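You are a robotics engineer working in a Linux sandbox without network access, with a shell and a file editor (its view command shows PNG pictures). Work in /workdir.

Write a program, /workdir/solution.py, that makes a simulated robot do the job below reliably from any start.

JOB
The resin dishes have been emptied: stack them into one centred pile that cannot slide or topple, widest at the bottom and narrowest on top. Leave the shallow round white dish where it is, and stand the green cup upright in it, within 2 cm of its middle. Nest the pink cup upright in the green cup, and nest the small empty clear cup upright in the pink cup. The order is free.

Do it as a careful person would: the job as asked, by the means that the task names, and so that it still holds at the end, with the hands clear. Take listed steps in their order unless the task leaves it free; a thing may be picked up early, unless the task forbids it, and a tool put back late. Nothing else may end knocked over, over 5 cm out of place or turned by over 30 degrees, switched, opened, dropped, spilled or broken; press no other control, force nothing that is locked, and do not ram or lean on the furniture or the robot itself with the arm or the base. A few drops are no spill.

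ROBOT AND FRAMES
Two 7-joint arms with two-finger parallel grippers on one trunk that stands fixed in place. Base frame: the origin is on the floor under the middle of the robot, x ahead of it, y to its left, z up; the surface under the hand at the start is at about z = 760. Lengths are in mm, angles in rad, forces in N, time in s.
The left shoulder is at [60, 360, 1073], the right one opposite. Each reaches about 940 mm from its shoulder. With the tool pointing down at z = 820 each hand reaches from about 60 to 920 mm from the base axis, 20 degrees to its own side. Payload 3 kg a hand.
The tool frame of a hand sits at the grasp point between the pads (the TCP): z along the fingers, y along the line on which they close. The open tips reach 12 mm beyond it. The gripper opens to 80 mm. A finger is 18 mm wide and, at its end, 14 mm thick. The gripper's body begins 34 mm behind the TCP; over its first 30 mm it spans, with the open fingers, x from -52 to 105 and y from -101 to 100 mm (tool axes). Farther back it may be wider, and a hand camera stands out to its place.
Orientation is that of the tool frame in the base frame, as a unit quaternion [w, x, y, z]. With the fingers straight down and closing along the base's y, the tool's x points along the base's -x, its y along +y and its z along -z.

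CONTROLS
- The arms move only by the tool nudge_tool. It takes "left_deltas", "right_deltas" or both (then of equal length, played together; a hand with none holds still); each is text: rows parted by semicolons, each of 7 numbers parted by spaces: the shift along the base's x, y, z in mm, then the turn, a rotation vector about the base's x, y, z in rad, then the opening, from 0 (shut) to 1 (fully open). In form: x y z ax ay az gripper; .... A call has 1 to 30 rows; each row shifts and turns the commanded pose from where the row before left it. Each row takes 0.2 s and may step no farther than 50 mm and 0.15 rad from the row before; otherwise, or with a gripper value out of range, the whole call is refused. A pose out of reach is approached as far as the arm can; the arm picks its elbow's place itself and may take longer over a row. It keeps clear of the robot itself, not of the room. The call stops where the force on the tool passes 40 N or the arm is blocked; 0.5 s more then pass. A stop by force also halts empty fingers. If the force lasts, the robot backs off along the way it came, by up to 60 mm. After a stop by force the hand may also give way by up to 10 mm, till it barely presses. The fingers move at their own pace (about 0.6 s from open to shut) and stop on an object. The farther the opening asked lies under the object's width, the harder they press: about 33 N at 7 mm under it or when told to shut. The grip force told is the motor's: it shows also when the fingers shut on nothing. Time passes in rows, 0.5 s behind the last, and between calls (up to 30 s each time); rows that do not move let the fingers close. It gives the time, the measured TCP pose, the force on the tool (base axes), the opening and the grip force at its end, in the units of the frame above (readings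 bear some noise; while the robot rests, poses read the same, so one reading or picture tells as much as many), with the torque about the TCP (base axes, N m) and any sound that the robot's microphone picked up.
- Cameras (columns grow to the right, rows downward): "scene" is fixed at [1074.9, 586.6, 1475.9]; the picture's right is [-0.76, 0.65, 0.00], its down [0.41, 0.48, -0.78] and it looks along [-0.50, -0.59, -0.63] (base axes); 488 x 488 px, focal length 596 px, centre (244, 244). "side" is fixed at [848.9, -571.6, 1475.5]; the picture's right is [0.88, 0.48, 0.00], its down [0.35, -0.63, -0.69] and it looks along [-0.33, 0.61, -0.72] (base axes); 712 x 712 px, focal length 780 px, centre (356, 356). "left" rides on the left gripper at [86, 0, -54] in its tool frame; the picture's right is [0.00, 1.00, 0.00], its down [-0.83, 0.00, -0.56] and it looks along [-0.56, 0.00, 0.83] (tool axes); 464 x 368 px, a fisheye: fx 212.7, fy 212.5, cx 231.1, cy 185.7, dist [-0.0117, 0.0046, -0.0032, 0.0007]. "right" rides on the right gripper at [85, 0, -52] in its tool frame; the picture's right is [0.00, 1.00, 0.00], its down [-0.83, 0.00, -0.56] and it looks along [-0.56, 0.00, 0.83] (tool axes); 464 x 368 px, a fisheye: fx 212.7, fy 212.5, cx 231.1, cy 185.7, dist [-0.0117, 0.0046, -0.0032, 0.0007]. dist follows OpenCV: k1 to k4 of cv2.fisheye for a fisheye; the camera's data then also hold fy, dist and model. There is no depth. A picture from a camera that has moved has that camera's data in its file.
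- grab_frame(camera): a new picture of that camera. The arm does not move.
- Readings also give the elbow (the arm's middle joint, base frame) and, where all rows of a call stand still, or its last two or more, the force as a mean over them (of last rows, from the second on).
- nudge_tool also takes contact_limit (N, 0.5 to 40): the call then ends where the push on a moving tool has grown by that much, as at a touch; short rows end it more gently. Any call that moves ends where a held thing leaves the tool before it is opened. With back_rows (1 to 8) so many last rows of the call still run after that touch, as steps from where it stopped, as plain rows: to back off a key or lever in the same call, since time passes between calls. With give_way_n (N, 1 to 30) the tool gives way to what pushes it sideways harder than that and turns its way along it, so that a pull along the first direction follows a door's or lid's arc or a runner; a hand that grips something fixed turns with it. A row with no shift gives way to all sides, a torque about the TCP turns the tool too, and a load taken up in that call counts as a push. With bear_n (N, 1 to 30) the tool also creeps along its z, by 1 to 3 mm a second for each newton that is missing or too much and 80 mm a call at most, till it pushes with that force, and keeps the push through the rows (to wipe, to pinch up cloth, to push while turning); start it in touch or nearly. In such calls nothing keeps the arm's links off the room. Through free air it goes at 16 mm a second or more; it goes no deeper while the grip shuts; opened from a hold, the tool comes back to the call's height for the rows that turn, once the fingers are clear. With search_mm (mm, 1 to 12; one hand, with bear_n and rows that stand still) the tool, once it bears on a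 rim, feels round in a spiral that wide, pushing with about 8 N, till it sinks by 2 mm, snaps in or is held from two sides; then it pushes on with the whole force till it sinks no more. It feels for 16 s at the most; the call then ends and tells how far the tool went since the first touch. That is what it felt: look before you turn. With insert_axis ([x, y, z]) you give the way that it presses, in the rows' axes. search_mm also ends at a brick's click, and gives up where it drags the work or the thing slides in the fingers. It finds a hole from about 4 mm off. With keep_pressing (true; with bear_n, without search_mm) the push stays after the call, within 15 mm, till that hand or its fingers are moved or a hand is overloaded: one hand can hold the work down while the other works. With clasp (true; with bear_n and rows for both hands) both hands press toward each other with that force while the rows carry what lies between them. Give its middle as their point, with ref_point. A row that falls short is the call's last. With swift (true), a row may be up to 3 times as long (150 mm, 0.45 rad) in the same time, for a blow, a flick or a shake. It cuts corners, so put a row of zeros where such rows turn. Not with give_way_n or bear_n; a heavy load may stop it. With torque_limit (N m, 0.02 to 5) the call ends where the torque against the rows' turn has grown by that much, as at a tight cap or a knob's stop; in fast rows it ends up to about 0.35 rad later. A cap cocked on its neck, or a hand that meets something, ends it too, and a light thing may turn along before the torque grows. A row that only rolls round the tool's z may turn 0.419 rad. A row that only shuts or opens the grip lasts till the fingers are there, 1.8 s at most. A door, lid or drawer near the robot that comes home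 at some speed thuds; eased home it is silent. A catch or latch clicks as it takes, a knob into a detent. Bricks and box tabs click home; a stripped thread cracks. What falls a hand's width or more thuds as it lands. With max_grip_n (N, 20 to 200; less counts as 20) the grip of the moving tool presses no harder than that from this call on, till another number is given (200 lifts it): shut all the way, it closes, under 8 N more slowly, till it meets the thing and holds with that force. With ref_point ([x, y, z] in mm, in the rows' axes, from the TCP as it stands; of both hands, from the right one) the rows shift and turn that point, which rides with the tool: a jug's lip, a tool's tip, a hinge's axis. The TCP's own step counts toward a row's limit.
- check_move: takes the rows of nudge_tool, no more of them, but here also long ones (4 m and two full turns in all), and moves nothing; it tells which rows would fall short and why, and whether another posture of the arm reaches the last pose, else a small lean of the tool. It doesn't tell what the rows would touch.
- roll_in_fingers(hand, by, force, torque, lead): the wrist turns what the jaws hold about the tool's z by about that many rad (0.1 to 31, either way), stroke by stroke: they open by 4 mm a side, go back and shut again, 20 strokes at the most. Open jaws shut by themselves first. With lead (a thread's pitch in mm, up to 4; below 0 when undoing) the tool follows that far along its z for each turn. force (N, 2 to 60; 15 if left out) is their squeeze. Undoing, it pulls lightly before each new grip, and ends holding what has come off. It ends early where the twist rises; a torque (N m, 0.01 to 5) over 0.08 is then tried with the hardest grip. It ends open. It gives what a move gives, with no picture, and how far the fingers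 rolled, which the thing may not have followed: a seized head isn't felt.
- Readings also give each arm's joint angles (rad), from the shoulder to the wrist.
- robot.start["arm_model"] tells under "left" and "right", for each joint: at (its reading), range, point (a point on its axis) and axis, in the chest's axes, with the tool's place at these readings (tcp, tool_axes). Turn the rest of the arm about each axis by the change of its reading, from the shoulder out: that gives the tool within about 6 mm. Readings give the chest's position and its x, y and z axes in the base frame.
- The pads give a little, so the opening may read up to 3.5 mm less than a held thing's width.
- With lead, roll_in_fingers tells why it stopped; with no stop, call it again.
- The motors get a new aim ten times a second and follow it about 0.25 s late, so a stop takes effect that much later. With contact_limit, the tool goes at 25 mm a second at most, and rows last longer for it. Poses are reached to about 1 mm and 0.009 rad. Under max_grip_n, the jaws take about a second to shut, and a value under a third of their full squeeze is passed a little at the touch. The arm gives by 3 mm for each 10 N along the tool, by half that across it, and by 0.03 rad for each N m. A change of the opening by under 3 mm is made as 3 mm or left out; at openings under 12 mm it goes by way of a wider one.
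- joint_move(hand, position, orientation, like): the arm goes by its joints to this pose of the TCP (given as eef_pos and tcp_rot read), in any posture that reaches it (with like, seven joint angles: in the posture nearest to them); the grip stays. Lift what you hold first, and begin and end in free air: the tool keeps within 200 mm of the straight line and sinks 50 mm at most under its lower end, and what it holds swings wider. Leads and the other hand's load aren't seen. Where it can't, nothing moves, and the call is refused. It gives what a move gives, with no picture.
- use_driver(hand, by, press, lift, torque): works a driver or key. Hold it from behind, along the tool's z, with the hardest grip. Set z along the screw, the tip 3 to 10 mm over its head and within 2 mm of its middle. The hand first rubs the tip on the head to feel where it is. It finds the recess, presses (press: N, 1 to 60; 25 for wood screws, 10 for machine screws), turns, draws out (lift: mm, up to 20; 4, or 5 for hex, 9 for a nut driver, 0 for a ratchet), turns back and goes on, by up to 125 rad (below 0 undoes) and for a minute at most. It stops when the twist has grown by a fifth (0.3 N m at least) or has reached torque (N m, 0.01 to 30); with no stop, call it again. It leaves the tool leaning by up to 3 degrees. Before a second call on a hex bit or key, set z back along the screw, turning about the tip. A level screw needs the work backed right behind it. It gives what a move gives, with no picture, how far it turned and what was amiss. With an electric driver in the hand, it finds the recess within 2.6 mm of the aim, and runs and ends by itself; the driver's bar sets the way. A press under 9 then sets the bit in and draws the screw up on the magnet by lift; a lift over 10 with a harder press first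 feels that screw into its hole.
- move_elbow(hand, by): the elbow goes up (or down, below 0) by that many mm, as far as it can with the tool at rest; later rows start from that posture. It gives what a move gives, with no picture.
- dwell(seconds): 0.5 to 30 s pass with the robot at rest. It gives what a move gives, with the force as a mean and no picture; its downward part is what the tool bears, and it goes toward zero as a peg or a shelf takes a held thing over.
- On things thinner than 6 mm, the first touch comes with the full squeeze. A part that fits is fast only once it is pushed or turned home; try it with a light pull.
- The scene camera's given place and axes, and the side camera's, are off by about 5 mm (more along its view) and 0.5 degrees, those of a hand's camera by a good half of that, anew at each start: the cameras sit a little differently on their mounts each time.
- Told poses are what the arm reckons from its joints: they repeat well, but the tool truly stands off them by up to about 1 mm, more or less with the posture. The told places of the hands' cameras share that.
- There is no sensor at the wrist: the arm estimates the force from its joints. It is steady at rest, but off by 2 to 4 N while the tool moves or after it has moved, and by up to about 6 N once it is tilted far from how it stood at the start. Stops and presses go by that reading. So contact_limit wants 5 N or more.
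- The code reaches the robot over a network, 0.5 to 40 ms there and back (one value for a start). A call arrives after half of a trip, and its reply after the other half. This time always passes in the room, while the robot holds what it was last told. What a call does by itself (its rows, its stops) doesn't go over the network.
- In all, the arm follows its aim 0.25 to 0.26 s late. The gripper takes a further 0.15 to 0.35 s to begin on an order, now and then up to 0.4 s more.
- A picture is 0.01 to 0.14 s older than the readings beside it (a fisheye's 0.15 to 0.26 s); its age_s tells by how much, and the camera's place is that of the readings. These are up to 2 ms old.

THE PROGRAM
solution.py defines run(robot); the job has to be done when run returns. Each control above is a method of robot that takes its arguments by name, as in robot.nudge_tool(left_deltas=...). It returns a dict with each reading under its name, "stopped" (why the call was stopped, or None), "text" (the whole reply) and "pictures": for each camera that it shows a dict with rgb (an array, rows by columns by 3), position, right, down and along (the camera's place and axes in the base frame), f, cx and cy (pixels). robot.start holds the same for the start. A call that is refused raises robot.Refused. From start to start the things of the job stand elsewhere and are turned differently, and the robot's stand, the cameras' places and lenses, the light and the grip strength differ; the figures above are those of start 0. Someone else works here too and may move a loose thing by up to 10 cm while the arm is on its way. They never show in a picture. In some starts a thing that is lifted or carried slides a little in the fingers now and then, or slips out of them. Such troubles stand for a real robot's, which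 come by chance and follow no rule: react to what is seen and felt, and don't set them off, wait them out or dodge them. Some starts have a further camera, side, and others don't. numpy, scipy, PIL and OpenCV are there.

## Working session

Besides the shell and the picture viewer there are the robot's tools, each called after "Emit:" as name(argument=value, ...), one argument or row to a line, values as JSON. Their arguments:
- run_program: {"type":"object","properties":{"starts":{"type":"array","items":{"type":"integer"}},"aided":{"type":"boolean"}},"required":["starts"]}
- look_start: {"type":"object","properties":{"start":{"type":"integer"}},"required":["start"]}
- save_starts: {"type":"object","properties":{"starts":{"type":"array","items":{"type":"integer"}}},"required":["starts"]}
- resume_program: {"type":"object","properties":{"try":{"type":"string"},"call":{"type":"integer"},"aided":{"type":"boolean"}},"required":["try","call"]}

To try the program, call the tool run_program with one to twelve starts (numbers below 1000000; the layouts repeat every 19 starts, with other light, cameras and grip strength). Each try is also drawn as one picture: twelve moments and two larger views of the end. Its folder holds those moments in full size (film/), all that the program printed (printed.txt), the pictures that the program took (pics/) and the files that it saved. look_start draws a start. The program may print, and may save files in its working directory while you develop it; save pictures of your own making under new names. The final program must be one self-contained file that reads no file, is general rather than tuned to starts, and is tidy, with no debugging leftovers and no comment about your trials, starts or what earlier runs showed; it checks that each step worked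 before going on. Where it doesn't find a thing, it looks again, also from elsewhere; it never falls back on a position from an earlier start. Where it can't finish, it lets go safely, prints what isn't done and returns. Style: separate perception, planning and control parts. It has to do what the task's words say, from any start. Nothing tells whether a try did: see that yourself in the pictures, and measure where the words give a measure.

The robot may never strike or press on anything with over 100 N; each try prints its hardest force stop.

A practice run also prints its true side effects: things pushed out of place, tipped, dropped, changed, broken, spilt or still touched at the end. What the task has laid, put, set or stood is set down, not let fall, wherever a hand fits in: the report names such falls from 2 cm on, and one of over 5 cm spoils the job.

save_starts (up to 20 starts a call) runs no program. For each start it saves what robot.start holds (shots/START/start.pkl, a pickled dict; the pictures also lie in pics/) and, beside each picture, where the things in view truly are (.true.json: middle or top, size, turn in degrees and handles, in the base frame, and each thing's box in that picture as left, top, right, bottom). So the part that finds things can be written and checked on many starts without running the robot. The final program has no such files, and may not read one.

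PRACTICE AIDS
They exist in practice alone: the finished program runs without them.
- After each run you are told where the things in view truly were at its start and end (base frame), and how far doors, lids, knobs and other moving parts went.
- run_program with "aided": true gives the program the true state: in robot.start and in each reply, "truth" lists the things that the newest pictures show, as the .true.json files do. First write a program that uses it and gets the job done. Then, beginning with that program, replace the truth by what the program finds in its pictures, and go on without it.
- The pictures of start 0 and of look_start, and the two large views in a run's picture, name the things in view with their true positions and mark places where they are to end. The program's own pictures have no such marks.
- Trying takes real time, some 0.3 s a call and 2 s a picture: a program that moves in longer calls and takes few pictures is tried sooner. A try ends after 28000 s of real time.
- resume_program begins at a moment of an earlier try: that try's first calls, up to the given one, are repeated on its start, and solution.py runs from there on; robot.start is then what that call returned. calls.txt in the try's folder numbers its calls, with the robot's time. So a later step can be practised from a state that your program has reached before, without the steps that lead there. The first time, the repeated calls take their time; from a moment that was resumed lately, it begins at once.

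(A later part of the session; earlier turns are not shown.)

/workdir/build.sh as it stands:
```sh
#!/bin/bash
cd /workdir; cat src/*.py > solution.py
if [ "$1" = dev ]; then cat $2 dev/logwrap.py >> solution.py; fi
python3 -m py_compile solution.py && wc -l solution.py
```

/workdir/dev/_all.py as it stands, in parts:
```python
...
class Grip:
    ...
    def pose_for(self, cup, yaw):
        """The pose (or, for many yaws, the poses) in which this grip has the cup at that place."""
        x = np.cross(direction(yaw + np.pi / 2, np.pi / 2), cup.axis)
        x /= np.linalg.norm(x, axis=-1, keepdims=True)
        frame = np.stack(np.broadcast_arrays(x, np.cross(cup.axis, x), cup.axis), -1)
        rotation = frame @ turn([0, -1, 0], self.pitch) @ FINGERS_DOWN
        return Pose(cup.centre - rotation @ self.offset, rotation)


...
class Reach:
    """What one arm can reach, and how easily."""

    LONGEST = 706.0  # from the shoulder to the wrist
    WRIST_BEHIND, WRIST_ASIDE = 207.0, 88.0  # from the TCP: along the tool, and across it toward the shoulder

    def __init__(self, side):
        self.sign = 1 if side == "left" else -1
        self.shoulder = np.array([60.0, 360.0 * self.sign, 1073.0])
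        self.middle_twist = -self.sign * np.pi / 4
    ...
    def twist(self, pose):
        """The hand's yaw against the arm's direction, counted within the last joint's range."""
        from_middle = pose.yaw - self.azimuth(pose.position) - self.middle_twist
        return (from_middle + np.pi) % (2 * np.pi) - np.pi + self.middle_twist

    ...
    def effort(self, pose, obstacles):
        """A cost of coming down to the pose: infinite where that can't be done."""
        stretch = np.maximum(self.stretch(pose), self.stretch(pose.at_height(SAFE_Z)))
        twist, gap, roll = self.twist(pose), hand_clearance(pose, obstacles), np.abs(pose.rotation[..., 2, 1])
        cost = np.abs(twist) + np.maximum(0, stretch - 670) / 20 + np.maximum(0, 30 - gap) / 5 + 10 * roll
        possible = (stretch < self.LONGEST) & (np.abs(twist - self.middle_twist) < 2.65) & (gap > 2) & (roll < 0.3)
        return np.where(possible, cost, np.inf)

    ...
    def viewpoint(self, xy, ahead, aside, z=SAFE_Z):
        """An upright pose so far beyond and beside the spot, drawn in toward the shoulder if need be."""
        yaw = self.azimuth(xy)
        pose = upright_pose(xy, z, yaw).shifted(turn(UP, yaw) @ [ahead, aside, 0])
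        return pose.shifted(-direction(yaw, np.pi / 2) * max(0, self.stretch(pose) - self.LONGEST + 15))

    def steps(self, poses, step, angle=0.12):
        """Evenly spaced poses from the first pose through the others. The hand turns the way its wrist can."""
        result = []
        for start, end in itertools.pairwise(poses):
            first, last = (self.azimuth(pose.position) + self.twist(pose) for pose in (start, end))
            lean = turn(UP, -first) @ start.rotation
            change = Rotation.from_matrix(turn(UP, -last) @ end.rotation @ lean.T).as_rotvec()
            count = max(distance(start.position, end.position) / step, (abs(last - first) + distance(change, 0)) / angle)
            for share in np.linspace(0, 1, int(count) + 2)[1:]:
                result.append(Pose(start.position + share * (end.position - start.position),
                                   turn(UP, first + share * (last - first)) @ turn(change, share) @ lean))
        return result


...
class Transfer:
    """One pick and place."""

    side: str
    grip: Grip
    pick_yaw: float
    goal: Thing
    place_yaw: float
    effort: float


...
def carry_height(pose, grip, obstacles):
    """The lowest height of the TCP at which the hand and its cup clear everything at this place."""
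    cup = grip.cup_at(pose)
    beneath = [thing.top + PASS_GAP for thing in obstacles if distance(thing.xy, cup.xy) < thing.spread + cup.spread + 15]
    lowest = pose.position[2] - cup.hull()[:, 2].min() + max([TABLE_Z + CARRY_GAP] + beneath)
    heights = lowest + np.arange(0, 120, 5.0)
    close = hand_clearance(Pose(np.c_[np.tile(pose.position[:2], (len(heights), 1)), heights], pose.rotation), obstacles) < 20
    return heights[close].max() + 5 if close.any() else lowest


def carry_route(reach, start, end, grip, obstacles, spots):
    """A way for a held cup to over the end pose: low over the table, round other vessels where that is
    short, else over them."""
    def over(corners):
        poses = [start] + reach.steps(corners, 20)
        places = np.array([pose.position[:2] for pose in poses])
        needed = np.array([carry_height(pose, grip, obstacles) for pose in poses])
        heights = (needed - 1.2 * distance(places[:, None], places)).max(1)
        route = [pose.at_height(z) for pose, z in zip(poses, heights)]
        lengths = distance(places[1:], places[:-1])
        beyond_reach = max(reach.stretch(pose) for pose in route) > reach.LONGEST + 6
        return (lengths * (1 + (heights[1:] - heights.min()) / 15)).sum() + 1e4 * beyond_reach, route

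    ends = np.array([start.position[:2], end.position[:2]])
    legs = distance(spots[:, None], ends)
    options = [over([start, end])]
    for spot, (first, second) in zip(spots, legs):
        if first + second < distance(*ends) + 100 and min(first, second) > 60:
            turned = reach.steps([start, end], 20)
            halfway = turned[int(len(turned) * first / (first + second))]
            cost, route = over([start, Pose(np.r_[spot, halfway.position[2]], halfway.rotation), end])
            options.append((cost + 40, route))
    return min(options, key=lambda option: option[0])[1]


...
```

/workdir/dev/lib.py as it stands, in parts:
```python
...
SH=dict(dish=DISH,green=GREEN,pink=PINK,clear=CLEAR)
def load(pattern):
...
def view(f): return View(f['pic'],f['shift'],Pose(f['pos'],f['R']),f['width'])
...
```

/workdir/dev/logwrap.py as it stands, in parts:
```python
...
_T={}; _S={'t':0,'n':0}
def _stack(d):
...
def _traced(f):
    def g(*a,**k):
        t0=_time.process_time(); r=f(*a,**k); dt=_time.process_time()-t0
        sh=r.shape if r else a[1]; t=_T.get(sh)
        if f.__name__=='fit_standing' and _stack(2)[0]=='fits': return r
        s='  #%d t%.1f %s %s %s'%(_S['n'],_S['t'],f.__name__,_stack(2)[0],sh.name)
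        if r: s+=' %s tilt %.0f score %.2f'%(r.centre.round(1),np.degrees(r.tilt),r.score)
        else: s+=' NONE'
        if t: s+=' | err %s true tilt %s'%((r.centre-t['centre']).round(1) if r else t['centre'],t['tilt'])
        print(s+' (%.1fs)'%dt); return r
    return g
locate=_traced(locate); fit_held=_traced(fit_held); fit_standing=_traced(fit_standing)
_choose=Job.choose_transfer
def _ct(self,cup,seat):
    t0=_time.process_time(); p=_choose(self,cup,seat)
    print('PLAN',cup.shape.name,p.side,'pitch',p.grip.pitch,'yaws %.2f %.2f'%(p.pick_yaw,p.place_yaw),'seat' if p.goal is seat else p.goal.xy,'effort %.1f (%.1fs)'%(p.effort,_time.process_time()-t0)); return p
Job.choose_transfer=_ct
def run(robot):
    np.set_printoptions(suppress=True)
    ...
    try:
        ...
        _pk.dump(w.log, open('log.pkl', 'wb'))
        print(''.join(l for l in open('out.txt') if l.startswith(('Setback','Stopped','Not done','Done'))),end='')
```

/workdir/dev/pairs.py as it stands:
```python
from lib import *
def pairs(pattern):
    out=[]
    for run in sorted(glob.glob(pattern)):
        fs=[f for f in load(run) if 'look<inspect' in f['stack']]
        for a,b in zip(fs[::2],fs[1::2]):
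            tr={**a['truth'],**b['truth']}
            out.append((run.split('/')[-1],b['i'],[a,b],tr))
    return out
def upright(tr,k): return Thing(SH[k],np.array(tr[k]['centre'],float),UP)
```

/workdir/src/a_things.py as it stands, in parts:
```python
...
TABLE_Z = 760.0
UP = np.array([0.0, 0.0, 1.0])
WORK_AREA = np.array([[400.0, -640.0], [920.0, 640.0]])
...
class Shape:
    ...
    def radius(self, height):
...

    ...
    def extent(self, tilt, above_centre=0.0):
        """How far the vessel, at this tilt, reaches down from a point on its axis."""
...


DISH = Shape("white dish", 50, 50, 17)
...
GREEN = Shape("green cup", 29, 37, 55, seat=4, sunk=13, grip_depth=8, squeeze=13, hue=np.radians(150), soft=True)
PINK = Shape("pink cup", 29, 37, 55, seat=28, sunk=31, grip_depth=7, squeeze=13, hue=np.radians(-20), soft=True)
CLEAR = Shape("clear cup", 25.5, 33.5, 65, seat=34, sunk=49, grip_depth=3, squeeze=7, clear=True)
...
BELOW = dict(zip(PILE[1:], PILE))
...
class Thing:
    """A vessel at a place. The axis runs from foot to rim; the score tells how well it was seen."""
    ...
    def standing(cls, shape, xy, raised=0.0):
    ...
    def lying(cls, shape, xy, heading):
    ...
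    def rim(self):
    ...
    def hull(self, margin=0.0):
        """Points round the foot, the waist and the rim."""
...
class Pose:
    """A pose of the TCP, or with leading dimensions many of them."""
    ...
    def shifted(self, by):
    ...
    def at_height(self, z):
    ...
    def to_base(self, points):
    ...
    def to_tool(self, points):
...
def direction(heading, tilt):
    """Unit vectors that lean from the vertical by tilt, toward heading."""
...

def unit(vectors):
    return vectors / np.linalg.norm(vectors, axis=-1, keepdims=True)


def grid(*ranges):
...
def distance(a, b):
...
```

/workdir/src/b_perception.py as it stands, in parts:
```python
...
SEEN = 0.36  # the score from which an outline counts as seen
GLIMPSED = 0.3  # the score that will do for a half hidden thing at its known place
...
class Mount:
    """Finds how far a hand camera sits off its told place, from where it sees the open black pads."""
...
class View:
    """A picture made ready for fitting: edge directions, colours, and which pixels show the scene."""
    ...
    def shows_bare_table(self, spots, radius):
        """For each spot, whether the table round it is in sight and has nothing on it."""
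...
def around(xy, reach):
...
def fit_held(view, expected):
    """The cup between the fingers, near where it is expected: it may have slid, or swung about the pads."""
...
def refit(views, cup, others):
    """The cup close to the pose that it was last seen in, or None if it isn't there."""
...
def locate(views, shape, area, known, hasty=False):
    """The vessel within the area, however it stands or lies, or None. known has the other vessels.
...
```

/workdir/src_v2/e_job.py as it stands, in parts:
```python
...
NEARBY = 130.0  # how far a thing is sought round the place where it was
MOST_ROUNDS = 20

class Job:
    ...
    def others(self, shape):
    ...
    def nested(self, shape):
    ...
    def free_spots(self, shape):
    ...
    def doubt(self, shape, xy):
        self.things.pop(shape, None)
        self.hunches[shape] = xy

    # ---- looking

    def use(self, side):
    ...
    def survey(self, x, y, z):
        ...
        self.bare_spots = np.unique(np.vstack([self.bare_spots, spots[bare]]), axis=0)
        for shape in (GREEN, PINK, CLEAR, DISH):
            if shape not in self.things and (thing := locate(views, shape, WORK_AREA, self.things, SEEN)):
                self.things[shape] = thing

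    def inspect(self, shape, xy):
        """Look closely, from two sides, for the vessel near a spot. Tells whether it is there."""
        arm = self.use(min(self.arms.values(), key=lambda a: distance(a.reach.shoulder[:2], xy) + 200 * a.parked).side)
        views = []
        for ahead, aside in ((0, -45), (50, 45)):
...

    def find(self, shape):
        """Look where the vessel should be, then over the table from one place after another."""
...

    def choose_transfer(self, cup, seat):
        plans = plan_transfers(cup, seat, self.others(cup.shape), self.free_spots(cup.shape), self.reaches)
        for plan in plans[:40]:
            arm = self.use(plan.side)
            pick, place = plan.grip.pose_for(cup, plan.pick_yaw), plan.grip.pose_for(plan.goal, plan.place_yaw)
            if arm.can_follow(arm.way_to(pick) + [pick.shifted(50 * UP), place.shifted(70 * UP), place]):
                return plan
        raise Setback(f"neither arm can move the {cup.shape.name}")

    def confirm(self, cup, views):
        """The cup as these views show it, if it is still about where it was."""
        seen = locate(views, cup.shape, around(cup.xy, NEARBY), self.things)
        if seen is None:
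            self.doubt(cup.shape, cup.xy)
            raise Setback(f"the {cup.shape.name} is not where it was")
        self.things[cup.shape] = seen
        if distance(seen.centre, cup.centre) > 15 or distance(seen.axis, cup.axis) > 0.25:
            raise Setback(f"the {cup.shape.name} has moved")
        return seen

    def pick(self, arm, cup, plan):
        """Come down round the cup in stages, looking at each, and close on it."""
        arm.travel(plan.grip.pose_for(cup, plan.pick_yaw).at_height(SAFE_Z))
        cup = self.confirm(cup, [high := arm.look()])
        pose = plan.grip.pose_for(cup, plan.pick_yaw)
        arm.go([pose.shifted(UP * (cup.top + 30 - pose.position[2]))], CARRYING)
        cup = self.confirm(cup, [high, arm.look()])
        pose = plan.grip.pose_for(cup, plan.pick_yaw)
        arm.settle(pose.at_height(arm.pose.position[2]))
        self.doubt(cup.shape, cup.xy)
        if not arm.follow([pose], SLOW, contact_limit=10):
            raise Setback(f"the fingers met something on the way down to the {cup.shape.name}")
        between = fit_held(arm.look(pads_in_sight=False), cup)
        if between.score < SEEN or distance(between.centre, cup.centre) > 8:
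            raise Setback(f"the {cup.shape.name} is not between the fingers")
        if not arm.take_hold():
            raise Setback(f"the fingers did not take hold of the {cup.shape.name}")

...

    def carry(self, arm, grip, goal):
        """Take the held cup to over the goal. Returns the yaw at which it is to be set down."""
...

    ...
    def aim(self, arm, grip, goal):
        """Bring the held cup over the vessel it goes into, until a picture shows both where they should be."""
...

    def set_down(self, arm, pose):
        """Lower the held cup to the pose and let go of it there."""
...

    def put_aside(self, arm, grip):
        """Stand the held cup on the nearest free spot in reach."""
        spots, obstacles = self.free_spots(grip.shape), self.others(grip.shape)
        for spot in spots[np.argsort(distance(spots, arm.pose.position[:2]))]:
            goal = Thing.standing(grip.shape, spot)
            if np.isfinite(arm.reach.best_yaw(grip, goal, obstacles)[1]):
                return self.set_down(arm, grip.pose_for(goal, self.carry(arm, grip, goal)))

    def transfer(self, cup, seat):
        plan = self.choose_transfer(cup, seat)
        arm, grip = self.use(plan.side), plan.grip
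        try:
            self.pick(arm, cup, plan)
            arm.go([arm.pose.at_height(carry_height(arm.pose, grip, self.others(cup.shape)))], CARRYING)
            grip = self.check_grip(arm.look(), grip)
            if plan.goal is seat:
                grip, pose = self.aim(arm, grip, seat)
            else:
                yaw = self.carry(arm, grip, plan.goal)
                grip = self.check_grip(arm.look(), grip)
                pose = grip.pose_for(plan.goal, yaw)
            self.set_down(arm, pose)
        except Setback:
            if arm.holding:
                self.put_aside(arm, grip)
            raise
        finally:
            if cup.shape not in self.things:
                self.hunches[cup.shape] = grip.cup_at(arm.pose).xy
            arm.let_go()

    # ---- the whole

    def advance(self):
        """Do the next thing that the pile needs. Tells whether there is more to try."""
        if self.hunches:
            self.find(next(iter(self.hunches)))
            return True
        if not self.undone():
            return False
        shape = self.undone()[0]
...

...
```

```bash
cd /workdir && cat > src/c_planning.py <<'E'
# ======================================================================================
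# Planning
# ======================================================================================

HEADROOM = 158.0  # the empty hand travels this high over the table, which clears the whole pile
CARRY_GAP = 28.0  # a carried cup clears the table, and the flat things on it, by this much
PASS_GAP = 10.0  # and other vessels by this much
PALM_ROOM = 30.0  # how far behind the TCP a held cup may reach
FINGERS_DOWN = np.diag([-1.0, 1.0, -1.0])
HAND_BOXES = np.array([[(-52, -101, -200), (110, 101, -34)],  # body and camera, tool frame
                       [(-10, 40, -34), (10, 66, 12)],  # open fingers
                       [(-10, -66, -34), (10, -40, 12)]], float)
HAND_CORNERS = np.vstack([grid(*box.T) for box in HAND_BOXES])
YAWS = np.linspace(-np.pi, np.pi, 36, endpoint=False)
PILE_PITCHES = (0.0, 0.17, 0.3, 0.42)  # leaning the hand outward lengthens its reach
ALL_PITCHES = np.linspace(-np.pi, np.pi, 36, endpoint=False)
TIPPED = 0.6  # a cup that leans more than this is stood on the table before it goes into the pile


def turn(axis, angle):
    return Rotation.from_rotvec(np.multiply.outer(angle, axis)).as_matrix()


def upright_pose(xy, z, yaw=0.0):
    return Pose(np.r_[xy, z], turn(UP, yaw) @ FINGERS_DOWN)


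@dataclass(frozen=True, eq=False)
class Grip:
    """How a cup sits between the fingers, which close across its axis."""

    shape: Shape
    pitch: float  # between the fingers and the cup's axis, about the closing line; 0 is from over the rim
    offset: np.ndarray  # the cup's centre in the tool frame
    opening: float

    @classmethod
    def planned(cls, shape, pitch):
        """The cup is taken near the end that faces the hand, or by its waist if its side does."""
        above_centre = (shape.height / 2 - shape.grip_depth) * np.clip(np.cos(pitch) / 0.45, -1, 1)
        stand_off = max(0, shape.extent(np.pi - pitch, above_centre) - PALM_ROOM)
        offset = above_centre * np.array([np.sin(pitch), 0, np.cos(pitch)]) + [0, 0, stand_off]
        return cls(shape, pitch, offset, 2 * shape.radius(shape.height / 2 + above_centre) - shape.squeeze)

    def as_seen(self, cup, pose):
        """This grip with the cup where a picture shows it. Small swings are within the picture's error."""
        axis = cup.axis @ pose.rotation
        swing = wrapped(np.arctan2(-axis[0], -axis[2]) - self.pitch)
        return replace(self, pitch=self.pitch + swing * (abs(swing) > 0.03), offset=pose.to_tool(cup.centre[None])[0])

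    def cup_at(self, pose):
        axis = -np.array([np.sin(self.pitch), 0, np.cos(self.pitch)])
        return Thing(self.shape, pose.to_base(self.offset[None])[0], pose.rotation @ axis)

    def pose_for(self, cup, yaw):
        """The pose (or, for many yaws, the poses) in which this grip has the cup at that place."""
        x = unit(np.cross(direction(yaw + np.pi / 2, np.pi / 2), cup.axis))
        frame = np.stack(np.broadcast_arrays(x, np.cross(cup.axis, x), cup.axis), -1)
        rotation = frame @ turn([0, -1, 0], self.pitch) @ FINGERS_DOWN
        return Pose(cup.centre - rotation @ self.offset, rotation)


class Reach:
    """What one arm can reach, and how easily."""

    LONGEST = 706.0  # from the shoulder to the wrist
    WRIST_BEHIND, WRIST_ASIDE = 207.0, 88.0  # from the TCP: along the tool, and across it toward the shoulder
    WRIST_RADIUS = 65.0

    def __init__(self, side):
        self.sign = 1 if side == "left" else -1
        self.shoulder = np.array([60.0, 360.0 * self.sign, 1073.0])
        self.middle_twist = -self.sign * np.pi / 4

    def azimuth(self, position):
        return np.arctan2(position[..., 1] - self.shoulder[1], position[..., 0] - self.shoulder[0])

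    def twist(self, pose):
        """The hand's yaw against the arm's direction, counted within the last joint's range."""
        return wrapped(pose.yaw - self.azimuth(pose.position) - self.middle_twist) + self.middle_twist

    def wrist(self, pose):
        fingers = pose.rotation[..., 2]
        flange = pose.position - self.WRIST_BEHIND * fingers
        return flange + self.WRIST_ASIDE * unit(np.cross(np.cross(fingers, self.shoulder - flange), fingers))

    def stretch(self, pose):
        return distance(self.wrist(pose), self.shoulder)

    def clearance(self, pose, things=()):
        """How far the open hand and the wrist stay from the table and the things."""
        wrist = self.wrist(pose)
        gap = np.minimum(pose.to_base(HAND_CORNERS)[..., 2].min(-1), wrist[..., 2] - self.WRIST_RADIUS) - TABLE_Z
        for thing in things:
            points = pose.to_tool(thing.hull())[..., None, :]
            outside = np.maximum(0, np.maximum(HAND_BOXES[:, 0] - points, points - HAND_BOXES[:, 1]))
            gap = np.minimum(gap, np.linalg.norm(outside, axis=-1).min((-1, -2)))
            gap = np.minimum(gap, distance(wrist, thing.centre) - self.WRIST_RADIUS - thing.shape.height)
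        return gap

    def overhead(self, pose):
        """The pose straight over or under this one at which the empty hand travels."""
        return pose.shifted(np.multiply.outer(HEADROOM - self.clearance(pose), UP))

    def effort(self, pose, obstacles):
        """A cost of coming down to the pose: infinite where that can't be done."""
        stretch = np.maximum(self.stretch(pose), self.stretch(self.overhead(pose)))
        twist, gap = self.twist(pose), self.clearance(pose, obstacles)
        lean, roll = np.arccos(np.clip(-pose.rotation[..., 2, 2], -1, 1)), np.abs(pose.rotation[..., 2, 1])
        cost = np.abs(twist) + np.maximum(0, stretch - 670) / 20 + np.maximum(0, 30 - gap) / 5 + 3 * lean + 10 * roll
        within_joints = (stretch < self.LONGEST) & (np.abs(twist - self.middle_twist) < 2.65)
        return np.where(within_joints & (gap > 2) & (lean < 1.2) & (roll < 0.3), cost, np.inf)

    def best_yaw(self, grip, cup, obstacles):
        efforts = self.effort(grip.pose_for(cup, YAWS), obstacles)
        return YAWS[efforts.argmin()], efforts.min()

    def viewpoint(self, xy, ahead, aside):
        """An upright pose so far beyond and beside the spot, drawn in toward the shoulder if need be."""
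        yaw = self.azimuth(xy)
        pose = self.overhead(upright_pose(xy, TABLE_Z, yaw)).shifted(turn(UP, yaw) @ [ahead, aside, 0])
        return pose.shifted(-direction(yaw, np.pi / 2) * max(0, self.stretch(pose) - self.LONGEST + 15))

    def steps(self, poses, step, angle=0.12):
        """Evenly spaced poses from the first pose through the others. The hand turns the way its wrist can."""
        result = []
        for start, end in itertools.pairwise(poses):
            first, last = (self.azimuth(pose.position) + self.twist(pose) for pose in (start, end))
            lean = turn(UP, -first) @ start.rotation
            change = Rotation.from_matrix(turn(UP, -last) @ end.rotation @ lean.T).as_rotvec()
            turning = abs(last - first) + np.linalg.norm(change)
            count = max(distance(start.position, end.position) / step, turning / angle)
            for share in np.linspace(0, 1, int(count) + 2)[1:]:
                result.append(Pose(start.position + share * (end.position - start.position),
                                   turn(UP, first + share * (last - first)) @ turn(change, share) @ lean))
        return result


@dataclass(frozen=True, eq=False)
class Transfer:
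    """One pick and place."""

    side: str
    grip: Grip
    pick_yaw: float
    goal: Thing
    place_yaw: float
    effort: float


def transfers(cup, goals, pitches, obstacles, reaches):
    """For each arm and pitch, the easiest way to take the cup to one of the goals; the easiest first.
    goals gives for each the effort that follows from it."""
    plans = []
    for (side, reach), pitch in itertools.product(reaches.items(), pitches):
        grip = Grip.planned(cup.shape, pitch)
        pick_yaw, pick_effort = reach.best_yaw(grip, cup, obstacles)
        best = None
        for goal, onward in sorted(goals.items(), key=lambda item: item[1]):
            if pick_effort + onward >= (best.effort if best else np.inf):
                break
            place_yaw, place_effort = reach.best_yaw(grip, goal, obstacles)
            if pick_effort + place_effort + onward < (best.effort if best else np.inf):
                best = Transfer(side, grip, pick_yaw, goal, place_yaw, pick_effort + place_effort + onward)
        plans += [best] if best else []
    return sorted(plans, key=lambda plan: plan.effort)


def plan_transfers(cup, seat, obstacles, spots, reaches):
    """Ways toward the seat (with no seat: out of the pile), the best first. The cup goes straight there; else
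    it is stood on a free spot; else it is laid on one, turned so that it can be stood up from there."""
    def least_effort(start, goal, pitches):
        return min((plan.effort for plan in transfers(start, {goal: 0}, pitches, obstacles, reaches)), default=np.inf)

    if seat and cup.tilt < TIPPED:
        yield from transfers(cup, {seat: 0}, PILE_PITCHES, obstacles, reaches)
    stands = {}
    for spot in spots:
        stand = Thing.standing(cup.shape, spot)
        onward = least_effort(stand, seat, PILE_PITCHES) if seat else 0
        stands[stand] = distance(spot, cup.xy) / 100 + (min(onward, 30) if cup.tilt else onward)
    yield from transfers(cup, stands, ALL_PITCHES, obstacles, reaches)
    if cup.tilt > TIPPED:
        beds = {}
        for stand, heading in itertools.product(sorted(stands, key=stands.get)[:12:2], YAWS[::4]):
            bed = Thing.lying(cup.shape, stand.xy, heading)
            beds[bed] = stands[stand] + least_effort(bed, stand, ALL_PITCHES[np.abs(ALL_PITCHES) < 1.2])
        yield from transfers(cup, beds, ALL_PITCHES, obstacles, reaches)


def carry_height(reach, pose, grip, obstacles):
    """The lowest height of the TCP at which the hand and its cup clear everything at this place."""
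    cup = grip.cup_at(pose)
    beneath = [thing for thing in obstacles if distance(thing.xy, cup.xy) < thing.spread + cup.spread + 15]
    floor = max([TABLE_Z + CARRY_GAP] + [thing.top + PASS_GAP for thing in beneath])
    heights = floor + pose.position[2] - cup.hull()[:, 2].min() + np.arange(0, 120, 5.0)
    close = reach.clearance(pose.at_height(heights[:, None]), obstacles) < 20
    return heights[close].max() + 5 if close.any() else heights[0]


def carry_route(reach, start, end, grip, obstacles, spots):
    """A way for a held cup to over the end pose: low over the table, round other vessels where that is
    short, else over them."""
    def over(corners):
        poses = [start] + reach.steps(corners, 20)
        places = np.array([pose.position[:2] for pose in poses])
        needed = np.array([carry_height(reach, pose, grip, obstacles) for pose in poses])
        heights = (needed - 1.2 * distance(places[:, None], places)).max(1)
        route = [pose.at_height(z) for pose, z in zip(poses, heights)]
        lengths = distance(places[1:], places[:-1])
        beyond_reach = max(reach.stretch(pose) for pose in route) > reach.LONGEST + 6
        return (lengths * (1 + (heights[1:] - heights.min()) / 15)).sum() + 1e4 * beyond_reach, route

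    ends = np.array([start.position[:2], end.position[:2]])
    straight = reach.steps([start, end], 20)
    options = [over([start, end])]
    for spot, (first, second) in zip(spots, distance(spots[:, None], ends)):
        if first + second < distance(*ends) + 100 and min(first, second) > 60:
            halfway = straight[int(len(straight) * first / (first + second))]
            cost, route = over([start, Pose(np.r_[spot, halfway.position[2]], halfway.rotation), end])
            options.append((cost + 40, route))
    return min(options, key=lambda option: option[0])[1]


E
cat > src/d_control.py <<'E'
# ======================================================================================
# Control
# ======================================================================================

FULL_WIDTH = 80.0
FAST, CARRYING, SLOW = 40.0, 20.0, 8.0  # mm a row


class Setback(Exception):
    """A step did not work; the job looks again and goes on."""


class Arm:
    """Moves one arm, works its fingers and takes its camera's pictures."""

    def __init__(self, robot, side):
        self.robot, self.side = robot, side
        self.reach, self.mount = Reach(side), Mount()
        self.readings = robot.start
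        self.opening = FULL_WIDTH
        self.parked = False
        if side in robot.start["pictures"]:
            self.mount.update(robot.start["pictures"][side], self.pose)

    @property
    def pose(self):
        w, x, y, z = self.readings[f"{self.side}_tcp_rot"]
        position = np.array(self.readings[f"{self.side}_eef_pos"], float)
        return Pose(position, Rotation.from_quat([x, y, z, w]).as_matrix())

    @property
    def width(self):
        return self.readings[f"{self.side}_grip_width"]

    @property
    def grip_force(self):
        return self.readings[f"{self.side}_grip_force"]

    @property
    def holding(self):
        return self.opening < FULL_WIDTH and self.grip_force > 1.5

    def look(self, pads_in_sight=True):
        picture = self.robot.grab_frame(camera=self.side)["pictures"][self.side]
        if pads_in_sight and self.width > FULL_WIDTH - 1:
            self.mount.update(picture, self.pose)
        return View(picture, self.mount.shift, self.pose, self.width)

    def _rows(self, poses):
        rows = [np.r_[end.position - start.position, Rotation.from_matrix(end.rotation @ start.rotation.T).as_rotvec(),
                      self.opening / FULL_WIDTH] for start, end in itertools.pairwise([self.pose] + poses)]
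        return {f"{self.side}_deltas": "; ".join(" ".join(f"{value:.4f}" for value in row) for row in rows)}

    def _nudge(self, poses, **options):
        try:
            self.readings = self.robot.nudge_tool(**self._rows(poses), **options)
        except self.robot.Refused as refusal:
            raise Setback(f"a move was refused ({refusal})") from refusal

    def can_follow(self, corners):
        poses = self.reach.steps([self.pose] + corners, step=200, angle=0.8)
        try:
            return "short" not in self.robot.check_move(**self._rows(poses))["text"]
        except self.robot.Refused:
            return False

    def follow(self, corners, step, **options):
        """Go through the poses. Tells how far from the last the hand ends; raises Setback if it loses a cup."""
        loaded, self.parked = self.holding, False
        ahead = self.reach.steps([self.pose] + corners, step)
        while ahead:
            poses = self.reach.steps([self.pose] + ahead[:24], step + 2, angle=0.14)[:29]
            self._nudge(poses + poses[-1:], **options)
            stopped = self.readings["stopped"]
            if loaded and (stopped or not self.holding):
                self.readings = self.robot.dwell(seconds=1.0)
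            if loaded and not self.holding:
                raise Setback("the cup slipped out of the fingers")
            if stopped and "left the tool" not in stopped:
                break
            done = 1 + np.argmin([self.pose.gap(pose) for pose in ahead[:24]]) if stopped else 24
            ahead = ahead[done:]
        return self.pose.gap(corners[-1])

    def go(self, corners, step=FAST):
        if self.follow(corners, step) > 8:
            raise Setback(f"the {self.side} arm did not get where it was sent")

    def settle(self, pose):
        """Take out what a longer move has left of an error."""
        for _ in range(2):
            if self.pose.gap(pose) > 1.0:
                self.go([pose], SLOW)

    def way_to(self, pose):
        """The way for the empty hand: up, across at a safe height, and down."""
        return [max(end, self.reach.overhead(end), key=lambda p: p.position[2]) for end in (self.pose, pose)] + [pose]

    def travel(self, pose):
        corners = self.way_to(pose)
        self.go([end for start, end in itertools.pairwise([self.pose] + corners) if start.gap(end) > 1] or [pose])

    def set_fingers(self, opening):
        self.opening = opening
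        self._nudge([self.pose] * 2, max_grip_n=20)

    def take_hold(self, opening):
        """Close on a cup and wait till its wall has given and the grip is steady. Tells whether it is held."""
        self.set_fingers(opening)
        grips = []
        while len(grips) < 3 or len(grips) < 10 and np.ptp(grips[-3:], axis=0).max() > 2:
            self.readings = self.robot.dwell(seconds=0.5)
            grips.append((2 * self.width, self.grip_force))
        return self.holding

    def lower(self, pose):
        """Go gently down to the pose, or till something is met. Tells how far from it the hand ends."""
        self.settle(pose.at_height(self.pose.position[2]))
        return self.follow([pose], SLOW, contact_limit=12)

    def let_go(self):
        """Open the fingers and draw them straight up, past the rim."""
        if self.opening < FULL_WIDTH:
            self.set_fingers(FULL_WIDTH)
        if self.reach.clearance(self.pose) < HEADROOM - 40:
            self.follow([self.pose.shifted(40 * UP)], CARRYING)

    def park(self):
        if not self.parked:
            self.travel(upright_pose([480, 480 * self.reach.sign], TABLE_Z + 260))
            self.parked = True


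E
python3 - <<'E'
def sub(path, old, new, count=1):
    s=open(path).read(); assert s.count(old)>=1, (path, old[:60]); open(path,'w').write(s.replace(old,new,count))
sub('/workdir/src/a_things.py','''def unit(vectors):''','''def wrapped(angle):
    return (angle + np.pi) % (2 * np.pi) - np.pi


def unit(vectors):''')
J='/workdir/src/e_job.py'
sub(J,'MOST_ROUNDS = 20','MOST_ROUNDS = 40')
sub(J,"locate(views, shape, WORK_AREA, self.things, SEEN)","locate(views, shape, WORK_AREA, self.things, hasty=True)")
sub(J,'''        """Look closely, from two sides, for the vessel near a spot. Tells whether it is there."""
        arm = self.use(min(self.arms.values(), key=lambda a: distance(a.reach.shoulder[:2], xy) + 200 * a.parked).side)
''','''        """Look closely, from two sides, for the vessel near a spot, and, if it tops the pile, for the dish
        under it. Tells whether the vessel is there."""
        arm = self.use(min(self.arms.values(), key=lambda a: distance(a.reach.shoulder[:2], xy) + 200 * a.parked).side)
''')
sub(J,'''        self.things.pop(shape, None)
        if thing := locate(views, shape, around(xy, NEARBY), self.things):
            self.things[shape] = thing
        return thing is not None
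''','''        self.update(views, shape, xy)
        if shape is not DISH and self.nested(shape):
            self.update(views, DISH, xy)
        return shape in self.things

    def update(self, views, shape, xy):
        self.things.pop(shape, None)
        if thing := locate(views, shape, around(xy, NEARBY), self.things):
            self.things[shape] = thing
''')
s=open(J).read()
a=s.index('    def choose_transfer'); b=s.index('    def carry(')
s=s[:a]+'''    def choose_transfer(self, cup, seat):
        for plan in plan_transfers(cup, seat, self.others(cup.shape), self.free_spots(cup.shape), self.reaches):
            arm = self.use(plan.side)
            pick, place = plan.grip.pose_for(cup, plan.pick_yaw), plan.grip.pose_for(plan.goal, plan.place_yaw)
            if arm.can_follow(arm.way_to(pick) + [pick.shifted(50 * UP), place.shifted(70 * UP), place]):
                return plan
        raise Setback(f"neither arm can move the {cup.shape.name}")

    def confirm(self, cup, views):
        """The cup as these views show it, if it is still about where it was."""
        seen = refit(views, cup, self.others(cup.shape))
        if seen is None:
            raise Setback(f"the {cup.shape.name} is not where it was")
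        return seen

    def pick(self, arm, cup, plan):
        """Come down round the cup in stages, looking at each, and close on it."""
        arm.travel(arm.reach.overhead(plan.grip.pose_for(cup, plan.pick_yaw)))
        cup = self.confirm(cup, [high := arm.look()])
        pose = plan.grip.pose_for(cup, plan.pick_yaw)
        arm.go([pose.at_height(cup.top + 30)], CARRYING)
        cup = self.confirm(cup, [high, arm.look()])
        if arm.lower(plan.grip.pose_for(cup, plan.pick_yaw)) > 5:
            raise Setback(f"the fingers met something on the way down to the {cup.shape.name}")
        between = fit_held(arm.look(pads_in_sight=False), cup)
        if between.score < GLIMPSED or distance(between.centre, cup.centre) > 8:
            raise Setback(f"the {cup.shape.name} is not between the fingers")
        if not arm.take_hold(plan.grip.opening):
            raise Setback(f"the fingers did not take hold of the {cup.shape.name}")

    @staticmethod
    def check_grip(view, grip):
        """How the cup sits in the fingers now."""
        held = fit_held(view, grip.cup_at(view.pose))
        return grip.as_seen(held, view.pose) if held.score > SEEN else grip

'''+s[b:]
a=s.index('    def set_down'); b=s.index('    # ---- the whole')
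s=s[:a]+'''    def put_aside(self, arm, grip):
        """Lower the held cup onto the nearest free spot in reach or, failing that, onto what is under it."""
        spots, obstacles = self.free_spots(grip.shape), self.others(grip.shape)
        spots = spots[np.argsort(distance(spots, arm.pose.position[:2]))]
        goals = [Thing.standing(grip.shape, spot) for spot in spots]
        goals += [Thing.lying(grip.shape, spot, heading) for spot in spots for heading in YAWS[::9]]
        goal = next((goal for goal in goals if np.isfinite(arm.reach.best_yaw(grip, goal, obstacles)[1])), None)
        try:
            if goal:
                self.carry(arm, grip, goal)
        finally:
            if arm.holding:
                arm.lower(arm.pose.shifted(UP * (TABLE_Z - grip.cup_at(arm.pose).hull()[:, 2].min())))

    def transfer(self, cup, seat):
        """Move the cup into its seat, or a stage toward it. However that ends, it has to be seen again."""
        self.doubt(cup.shape, cup.xy)
        plan = self.choose_transfer(cup, seat)
        arm, grip = self.use(plan.side), plan.grip
        try:
            self.pick(arm, cup, plan)
            arm.go([arm.pose.at_height(carry_height(arm.reach, arm.pose, grip, self.others(cup.shape)))], CARRYING)
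            grip = self.check_grip(arm.look(), grip)
            if plan.goal is seat:
                grip, pose = self.aim(arm, grip, seat)
            else:
                yaw = self.carry(arm, grip, plan.goal)
                grip = self.check_grip(arm.look(), grip)
                pose = grip.pose_for(plan.goal, yaw)
            if arm.lower(pose.shifted(0.5 * UP)) > 12:
                raise Setback(f"the {cup.shape.name} met something on its way down")
        except Setback:
            if arm.holding:
                self.put_aside(arm, grip)
            raise
        finally:
            if arm.opening < FULL_WIDTH:
                self.doubt(cup.shape, grip.cup_at(arm.pose).xy)
            arm.let_go()

'''+s[b:]
open(J,'w').write(s)
E
grep -n "SAFE_Z\|hand_clearance\|HOLD_WIDTH" src/*.py; cat > dev/ev12.py <<'E'
from pairs import *
from multiprocessing import Pool
reaches={s:Reach(s) for s in('left','right')}
def one(run):
  fs=load(run); sv=[view(f) for f in fs if 'look<survey' in f['stack']][:2]
  spots=grid(*(np.arange(*span,40.0) for span in WORK_AREA.T)); spots=spots[np.any([v.shows_bare_table(spots,55) for v in sv],axis=0)]
  for name,i,fs,tr in pairs(run):
    V=[view(f) for f in fs]; eye=(fs[0]['pos'][:2]+fs[1]['pos'][:2])/2
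    for k in('green','pink','clear'):
        if k not in tr or tr[k]['tilt']<6 or distance(tr[k]['centre'][:2],eye)>150: continue
        known={SH[o]:upright(tr,o) for o in tr if o!=k}; sh=SH[k]; others=list(known.values())
        cup=locate(V,sh,around(eye-[25,0],130),known); sp=spots
        for t in others: sp=sp[distance(sp,t.xy)>t.spread+70]
        seat=Thing.standing(sh,known[BELOW[sh]].xy,sh.seat); t0=time.time(); s='%s %s %s tilt %.0f heading %.0f, %d spots\n'%(name,k,cup.centre.round(),np.degrees(cup.tilt),np.degrees(np.arctan2(cup.axis[1],cup.axis[0])),len(sp))
        for p in itertools.islice(plan_transfers(cup,seat,others,sp,reaches),3):
            r=reaches[p.side]; a,b=p.grip.pose_for(cup,p.pick_yaw),p.grip.pose_for(p.goal,p.place_yaw)
            s+='   %s pitch %.2f yaws %.2f %.2f goal %s tilt %.0f effort %.1f leans %.0f %.0f gaps %.0f %.0f open %.0f (%.1fs)\n'%(p.side,p.grip.pitch,p.pick_yaw,p.place_yaw,p.goal.centre.round(),np.degrees(p.goal.tilt),p.effort,np.degrees(np.arccos(-a.rotation[2,2])),np.degrees(np.arccos(-b.rotation[2,2])),r.clearance(a,others),r.clearance(b,others),p.grip.opening,time.time()-t0)
        print(s,end='',flush=True); return
if __name__=='__main__':
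    runs=sorted(sum((glob.glob('/workdir/runs/'+p) for p in sys.argv[1:]),[]))
    with Pool(2) as p: p.map(one,runs,1)
E
cd dev && time python3 ev12.py '013_*'
```

```text
013_start1 clear [555. -80. 789.] tilt 83 heading 88, 84 spots
   left pitch -1.05 yaws -1.57 0.87 goal [640.   0. 792.] tilt 0 effort 15.7 leans 23 60 gaps 18 34 open 59 (2.6s)
   right pitch 0.52 yaws 1.57 0.70 goal [600.  80. 792.] tilt 0 effort 16.2 leans 53 30 gaps 11 36 open 59 (2.6s)
   right pitch 0.70 yaws 1.57 0.70 goal [600.  80. 792.] tilt 0 effort 17.6 leans 43 40 gaps 17 17 open 59 (2.6s)
013_start11 pink [696. -49. 793.] tilt 82 heading 9, 96 spots
   right pitch 1.22 yaws 0.17 2.44 goal [720.  40. 793.] tilt 82 effort 19.7 leans 12 12 gaps 30 26 open 58 (5.3s)
   left pitch -1.40 yaws -3.14 -0.70 goal [720.  80. 793.] tilt 82 effort 20.1 leans 2 2 gaps 21 31 open 55 (5.3s)
   right pitch 1.40 yaws 0.17 -1.05 goal [ 720. -200.  793.] tilt 82 effort 20.5 leans 2 2 gaps 20 31 open 55 (5.3s)
013_start0 clear [ 590. -190.  859.] tilt 47 heading -99, 89 spots
   right pitch -0.70 yaws 1.40 0.00 goal [ 600. -360.  792.] tilt 0 effort 11.7 leans 7 40 gaps 25 42 open 59 (4.0s)
   right pitch -0.52 yaws 1.40 0.00 goal [ 600. -360.  792.] tilt 0 effort 11.8 leans 17 30 gaps 25 41 open 59 (4.0s)
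   right pitch -0.35 yaws 1.40 0.00 goal [ 600. -360.  792.] tilt 0 effort 12.0 leans 27 20 gaps 24 40 open 59 (4.0s)
013_start13 pink [764.   7. 794.] tilt 14 heading 78, 85 spots
   right pitch 0.30 yaws 1.05 0.35 goal [767. -75. 816.] tilt 0 effort 10.1 leans 5 17 gaps 24 4 open 59 (0.0s)
   left pitch 0.30 yaws 1.05 -0.52 goal [767. -75. 816.] tilt 0 effort 11.6 leans 5 17 gaps 24 4 open 59 (0.0s)
   right pitch 0.42 yaws 0.87 0.35 goal [767. -75. 816.] tilt 0 effort 12.1 leans 13 24 gaps 13 4 open 59 (0.0s)
013_start3 pink [612. -22. 793.] tilt 82 heading 143, 83 spots
   left pitch -1.05 yaws -0.70 -1.40 goal [600. 120. 788.] tilt 0 effort 14.2 leans 22 60 gaps 25 22 open 59 (3.6s)
   right pitch -1.05 yaws -0.70 -0.35 goal [ 600. -240.  788.] tilt 0 effort 15.7 leans 22 60 gaps 25 23 open 59 (3.6s)
   left pitch -0.87 yaws -0.70 -1.05 goal [600. 120. 788.] tilt 0 effort 15.8 leans 32 50 gaps 8 32 open 59 (3.6s)
013_start14 pink [666. -31. 806.] tilt 127 heading 29, 92 spots
   right pitch 1.92 yaws 0.52 1.05 goal [720. 120. 793.] tilt 82 effort 23.4 leans 17 28 gaps 42 9 open 48 (7.8s)
   right pitch 1.75 yaws 0.52 1.05 goal [720. 120. 793.] tilt 82 effort 23.5 leans 27 18 gaps 37 19 open 51 (7.8s)
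   left pitch 1.57 yaws 0.70 -2.44 goal [720. 120. 793.] tilt 82 effort 24.0 leans 38 8 gaps 30 26 open 53 (7.8s)
013_start4 clear [ 598. -156.  789.] tilt 83 heading 112, 96 spots
   left pitch -1.05 yaws -1.22 0.87 goal [640. -40. 792.] tilt 0 effort 15.3 leans 23 60 gaps 18 34 open 59 (2.9s)
   right pitch -1.05 yaws -1.22 1.75 goal [640. -40. 792.] tilt 0 effort 16.3 leans 23 60 gaps 18 34 open 59 (2.9s)
   right pitch 0.52 yaws 1.92 0.35 goal [640. -40. 792.] tilt 0 effort 16.4 leans 53 30 gaps 11 36 open 59 (2.9s)
013_start5 clear [580.  80. 789.] tilt 83 heading 64, 99 spots
   left pitch -1.05 yaws -2.09 0.35 goal [600. 160. 792.] tilt 0 effort 15.4 leans 23 60 gaps 18 34 open 59 (2.9s)
   left pitch 0.52 yaws 1.05 -0.35 goal [600. 160. 792.] tilt 0 effort 16.1 leans 53 30 gaps 11 32 open 59 (2.9s)
   left pitch 0.70 yaws 1.05 -0.35 goal [600. 160. 792.] tilt 0 effort 17.4 leans 43 40 gaps 17 17 open 59 (2.9s)
013_start8 clear [697.  26. 789.] tilt 83 heading 101, 83 spots
   left pitch -1.05 yaws -1.40 -0.35 goal [560. 200. 792.] tilt 0 effort 15.3 leans 23 60 gaps 18 34 open 59 (2.1s)
   left pitch -1.40 yaws -1.40 -0.70 goal [520.   0. 789.] tilt 83 effort 19.1 leans 3 3 gaps 20 25 open 55 (4.8s)
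   left pitch -1.22 yaws -1.40 -0.70 goal [520.   0. 789.] tilt 83 effort 20.1 leans 13 13 gaps 23 23 open 58 (4.8s)
013_start6 green [ 612. -116.  799.] tilt 17 heading 80, 94 spots
   right pitch 0.17 yaws 1.40 0.35 goal [ 615. -101.  792.] tilt 0 effort 3.9 leans 8 10 gaps 29 22 open 59 (0.0s)
   left pitch 0.00 yaws -1.75 -0.70 goal [ 615. -101.  792.] tilt 0 effort 4.0 leans 17 0 gaps 27 22 open 59 (0.0s)
   right pitch 0.00 yaws 1.40 0.52 goal [ 615. -101.  792.] tilt 0 effort 4.0 leans 17 0 gaps 27 22 open 59 (0.0s)
real	0m53.706s
user	1m44.407s
sys	0m1.003s
```

```bash
cd /workdir && python3 - <<'E'
def sub(path, old, new, count=1):
    s=open(path).read(); assert s.count(old)>=1, (path, old[:60]); open(path,'w').write(s.replace(old,new,count))
J='/workdir/src/e_job.py'
sub(J,'MOST_ROUNDS = 40','SEARCH_ORDER = (GREEN, PINK, CLEAR, DISH)  # the plainest to see come first\nMOST_ROUNDS = 40')
sub(J,'for shape in (GREEN, PINK, CLEAR, DISH):','for shape in SEARCH_ORDER:')
sub(J,'self.find(next(iter(self.hunches)))','self.find(min(self.hunches, key=SEARCH_ORDER.index))')
L='/workdir/dev/logwrap.py'
sub(L,"sh=r.shape if r else a[1]; t=_T.get(sh)","sh=r.shape if r else getattr(a[1],'shape',a[1]); t=_T.get(sh)")
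sub(L,"if f.__name__=='fit_standing' and _stack(2)[0]=='fits': return r","if f.__name__=='fit_standing' and _stack(2)[0] in ('fits','refit'): return r")
sub(L,"locate=_traced(locate);","locate=_traced(locate); refit=_traced(refit);")
sub(L,"'pitch',p.grip.pitch,","'pitch',round(float(p.grip.pitch),2),")
sub(L,"else p.goal.xy,","else (p.goal.xy,round(float(p.goal.tilt),1)),")
sub(L,"print(''.join(l for l in open('out.txt') if l.startswith(('Setback','Stopped','Not done','Done'))),end='')","print(''.join(dict.fromkeys(l for l in open('out.txt') if l.startswith(('Setback','Stopped','Not done','Done')))),end='')")
E
./build.sh dev /tmp/x.py
```

```text
1226 solution.py
```

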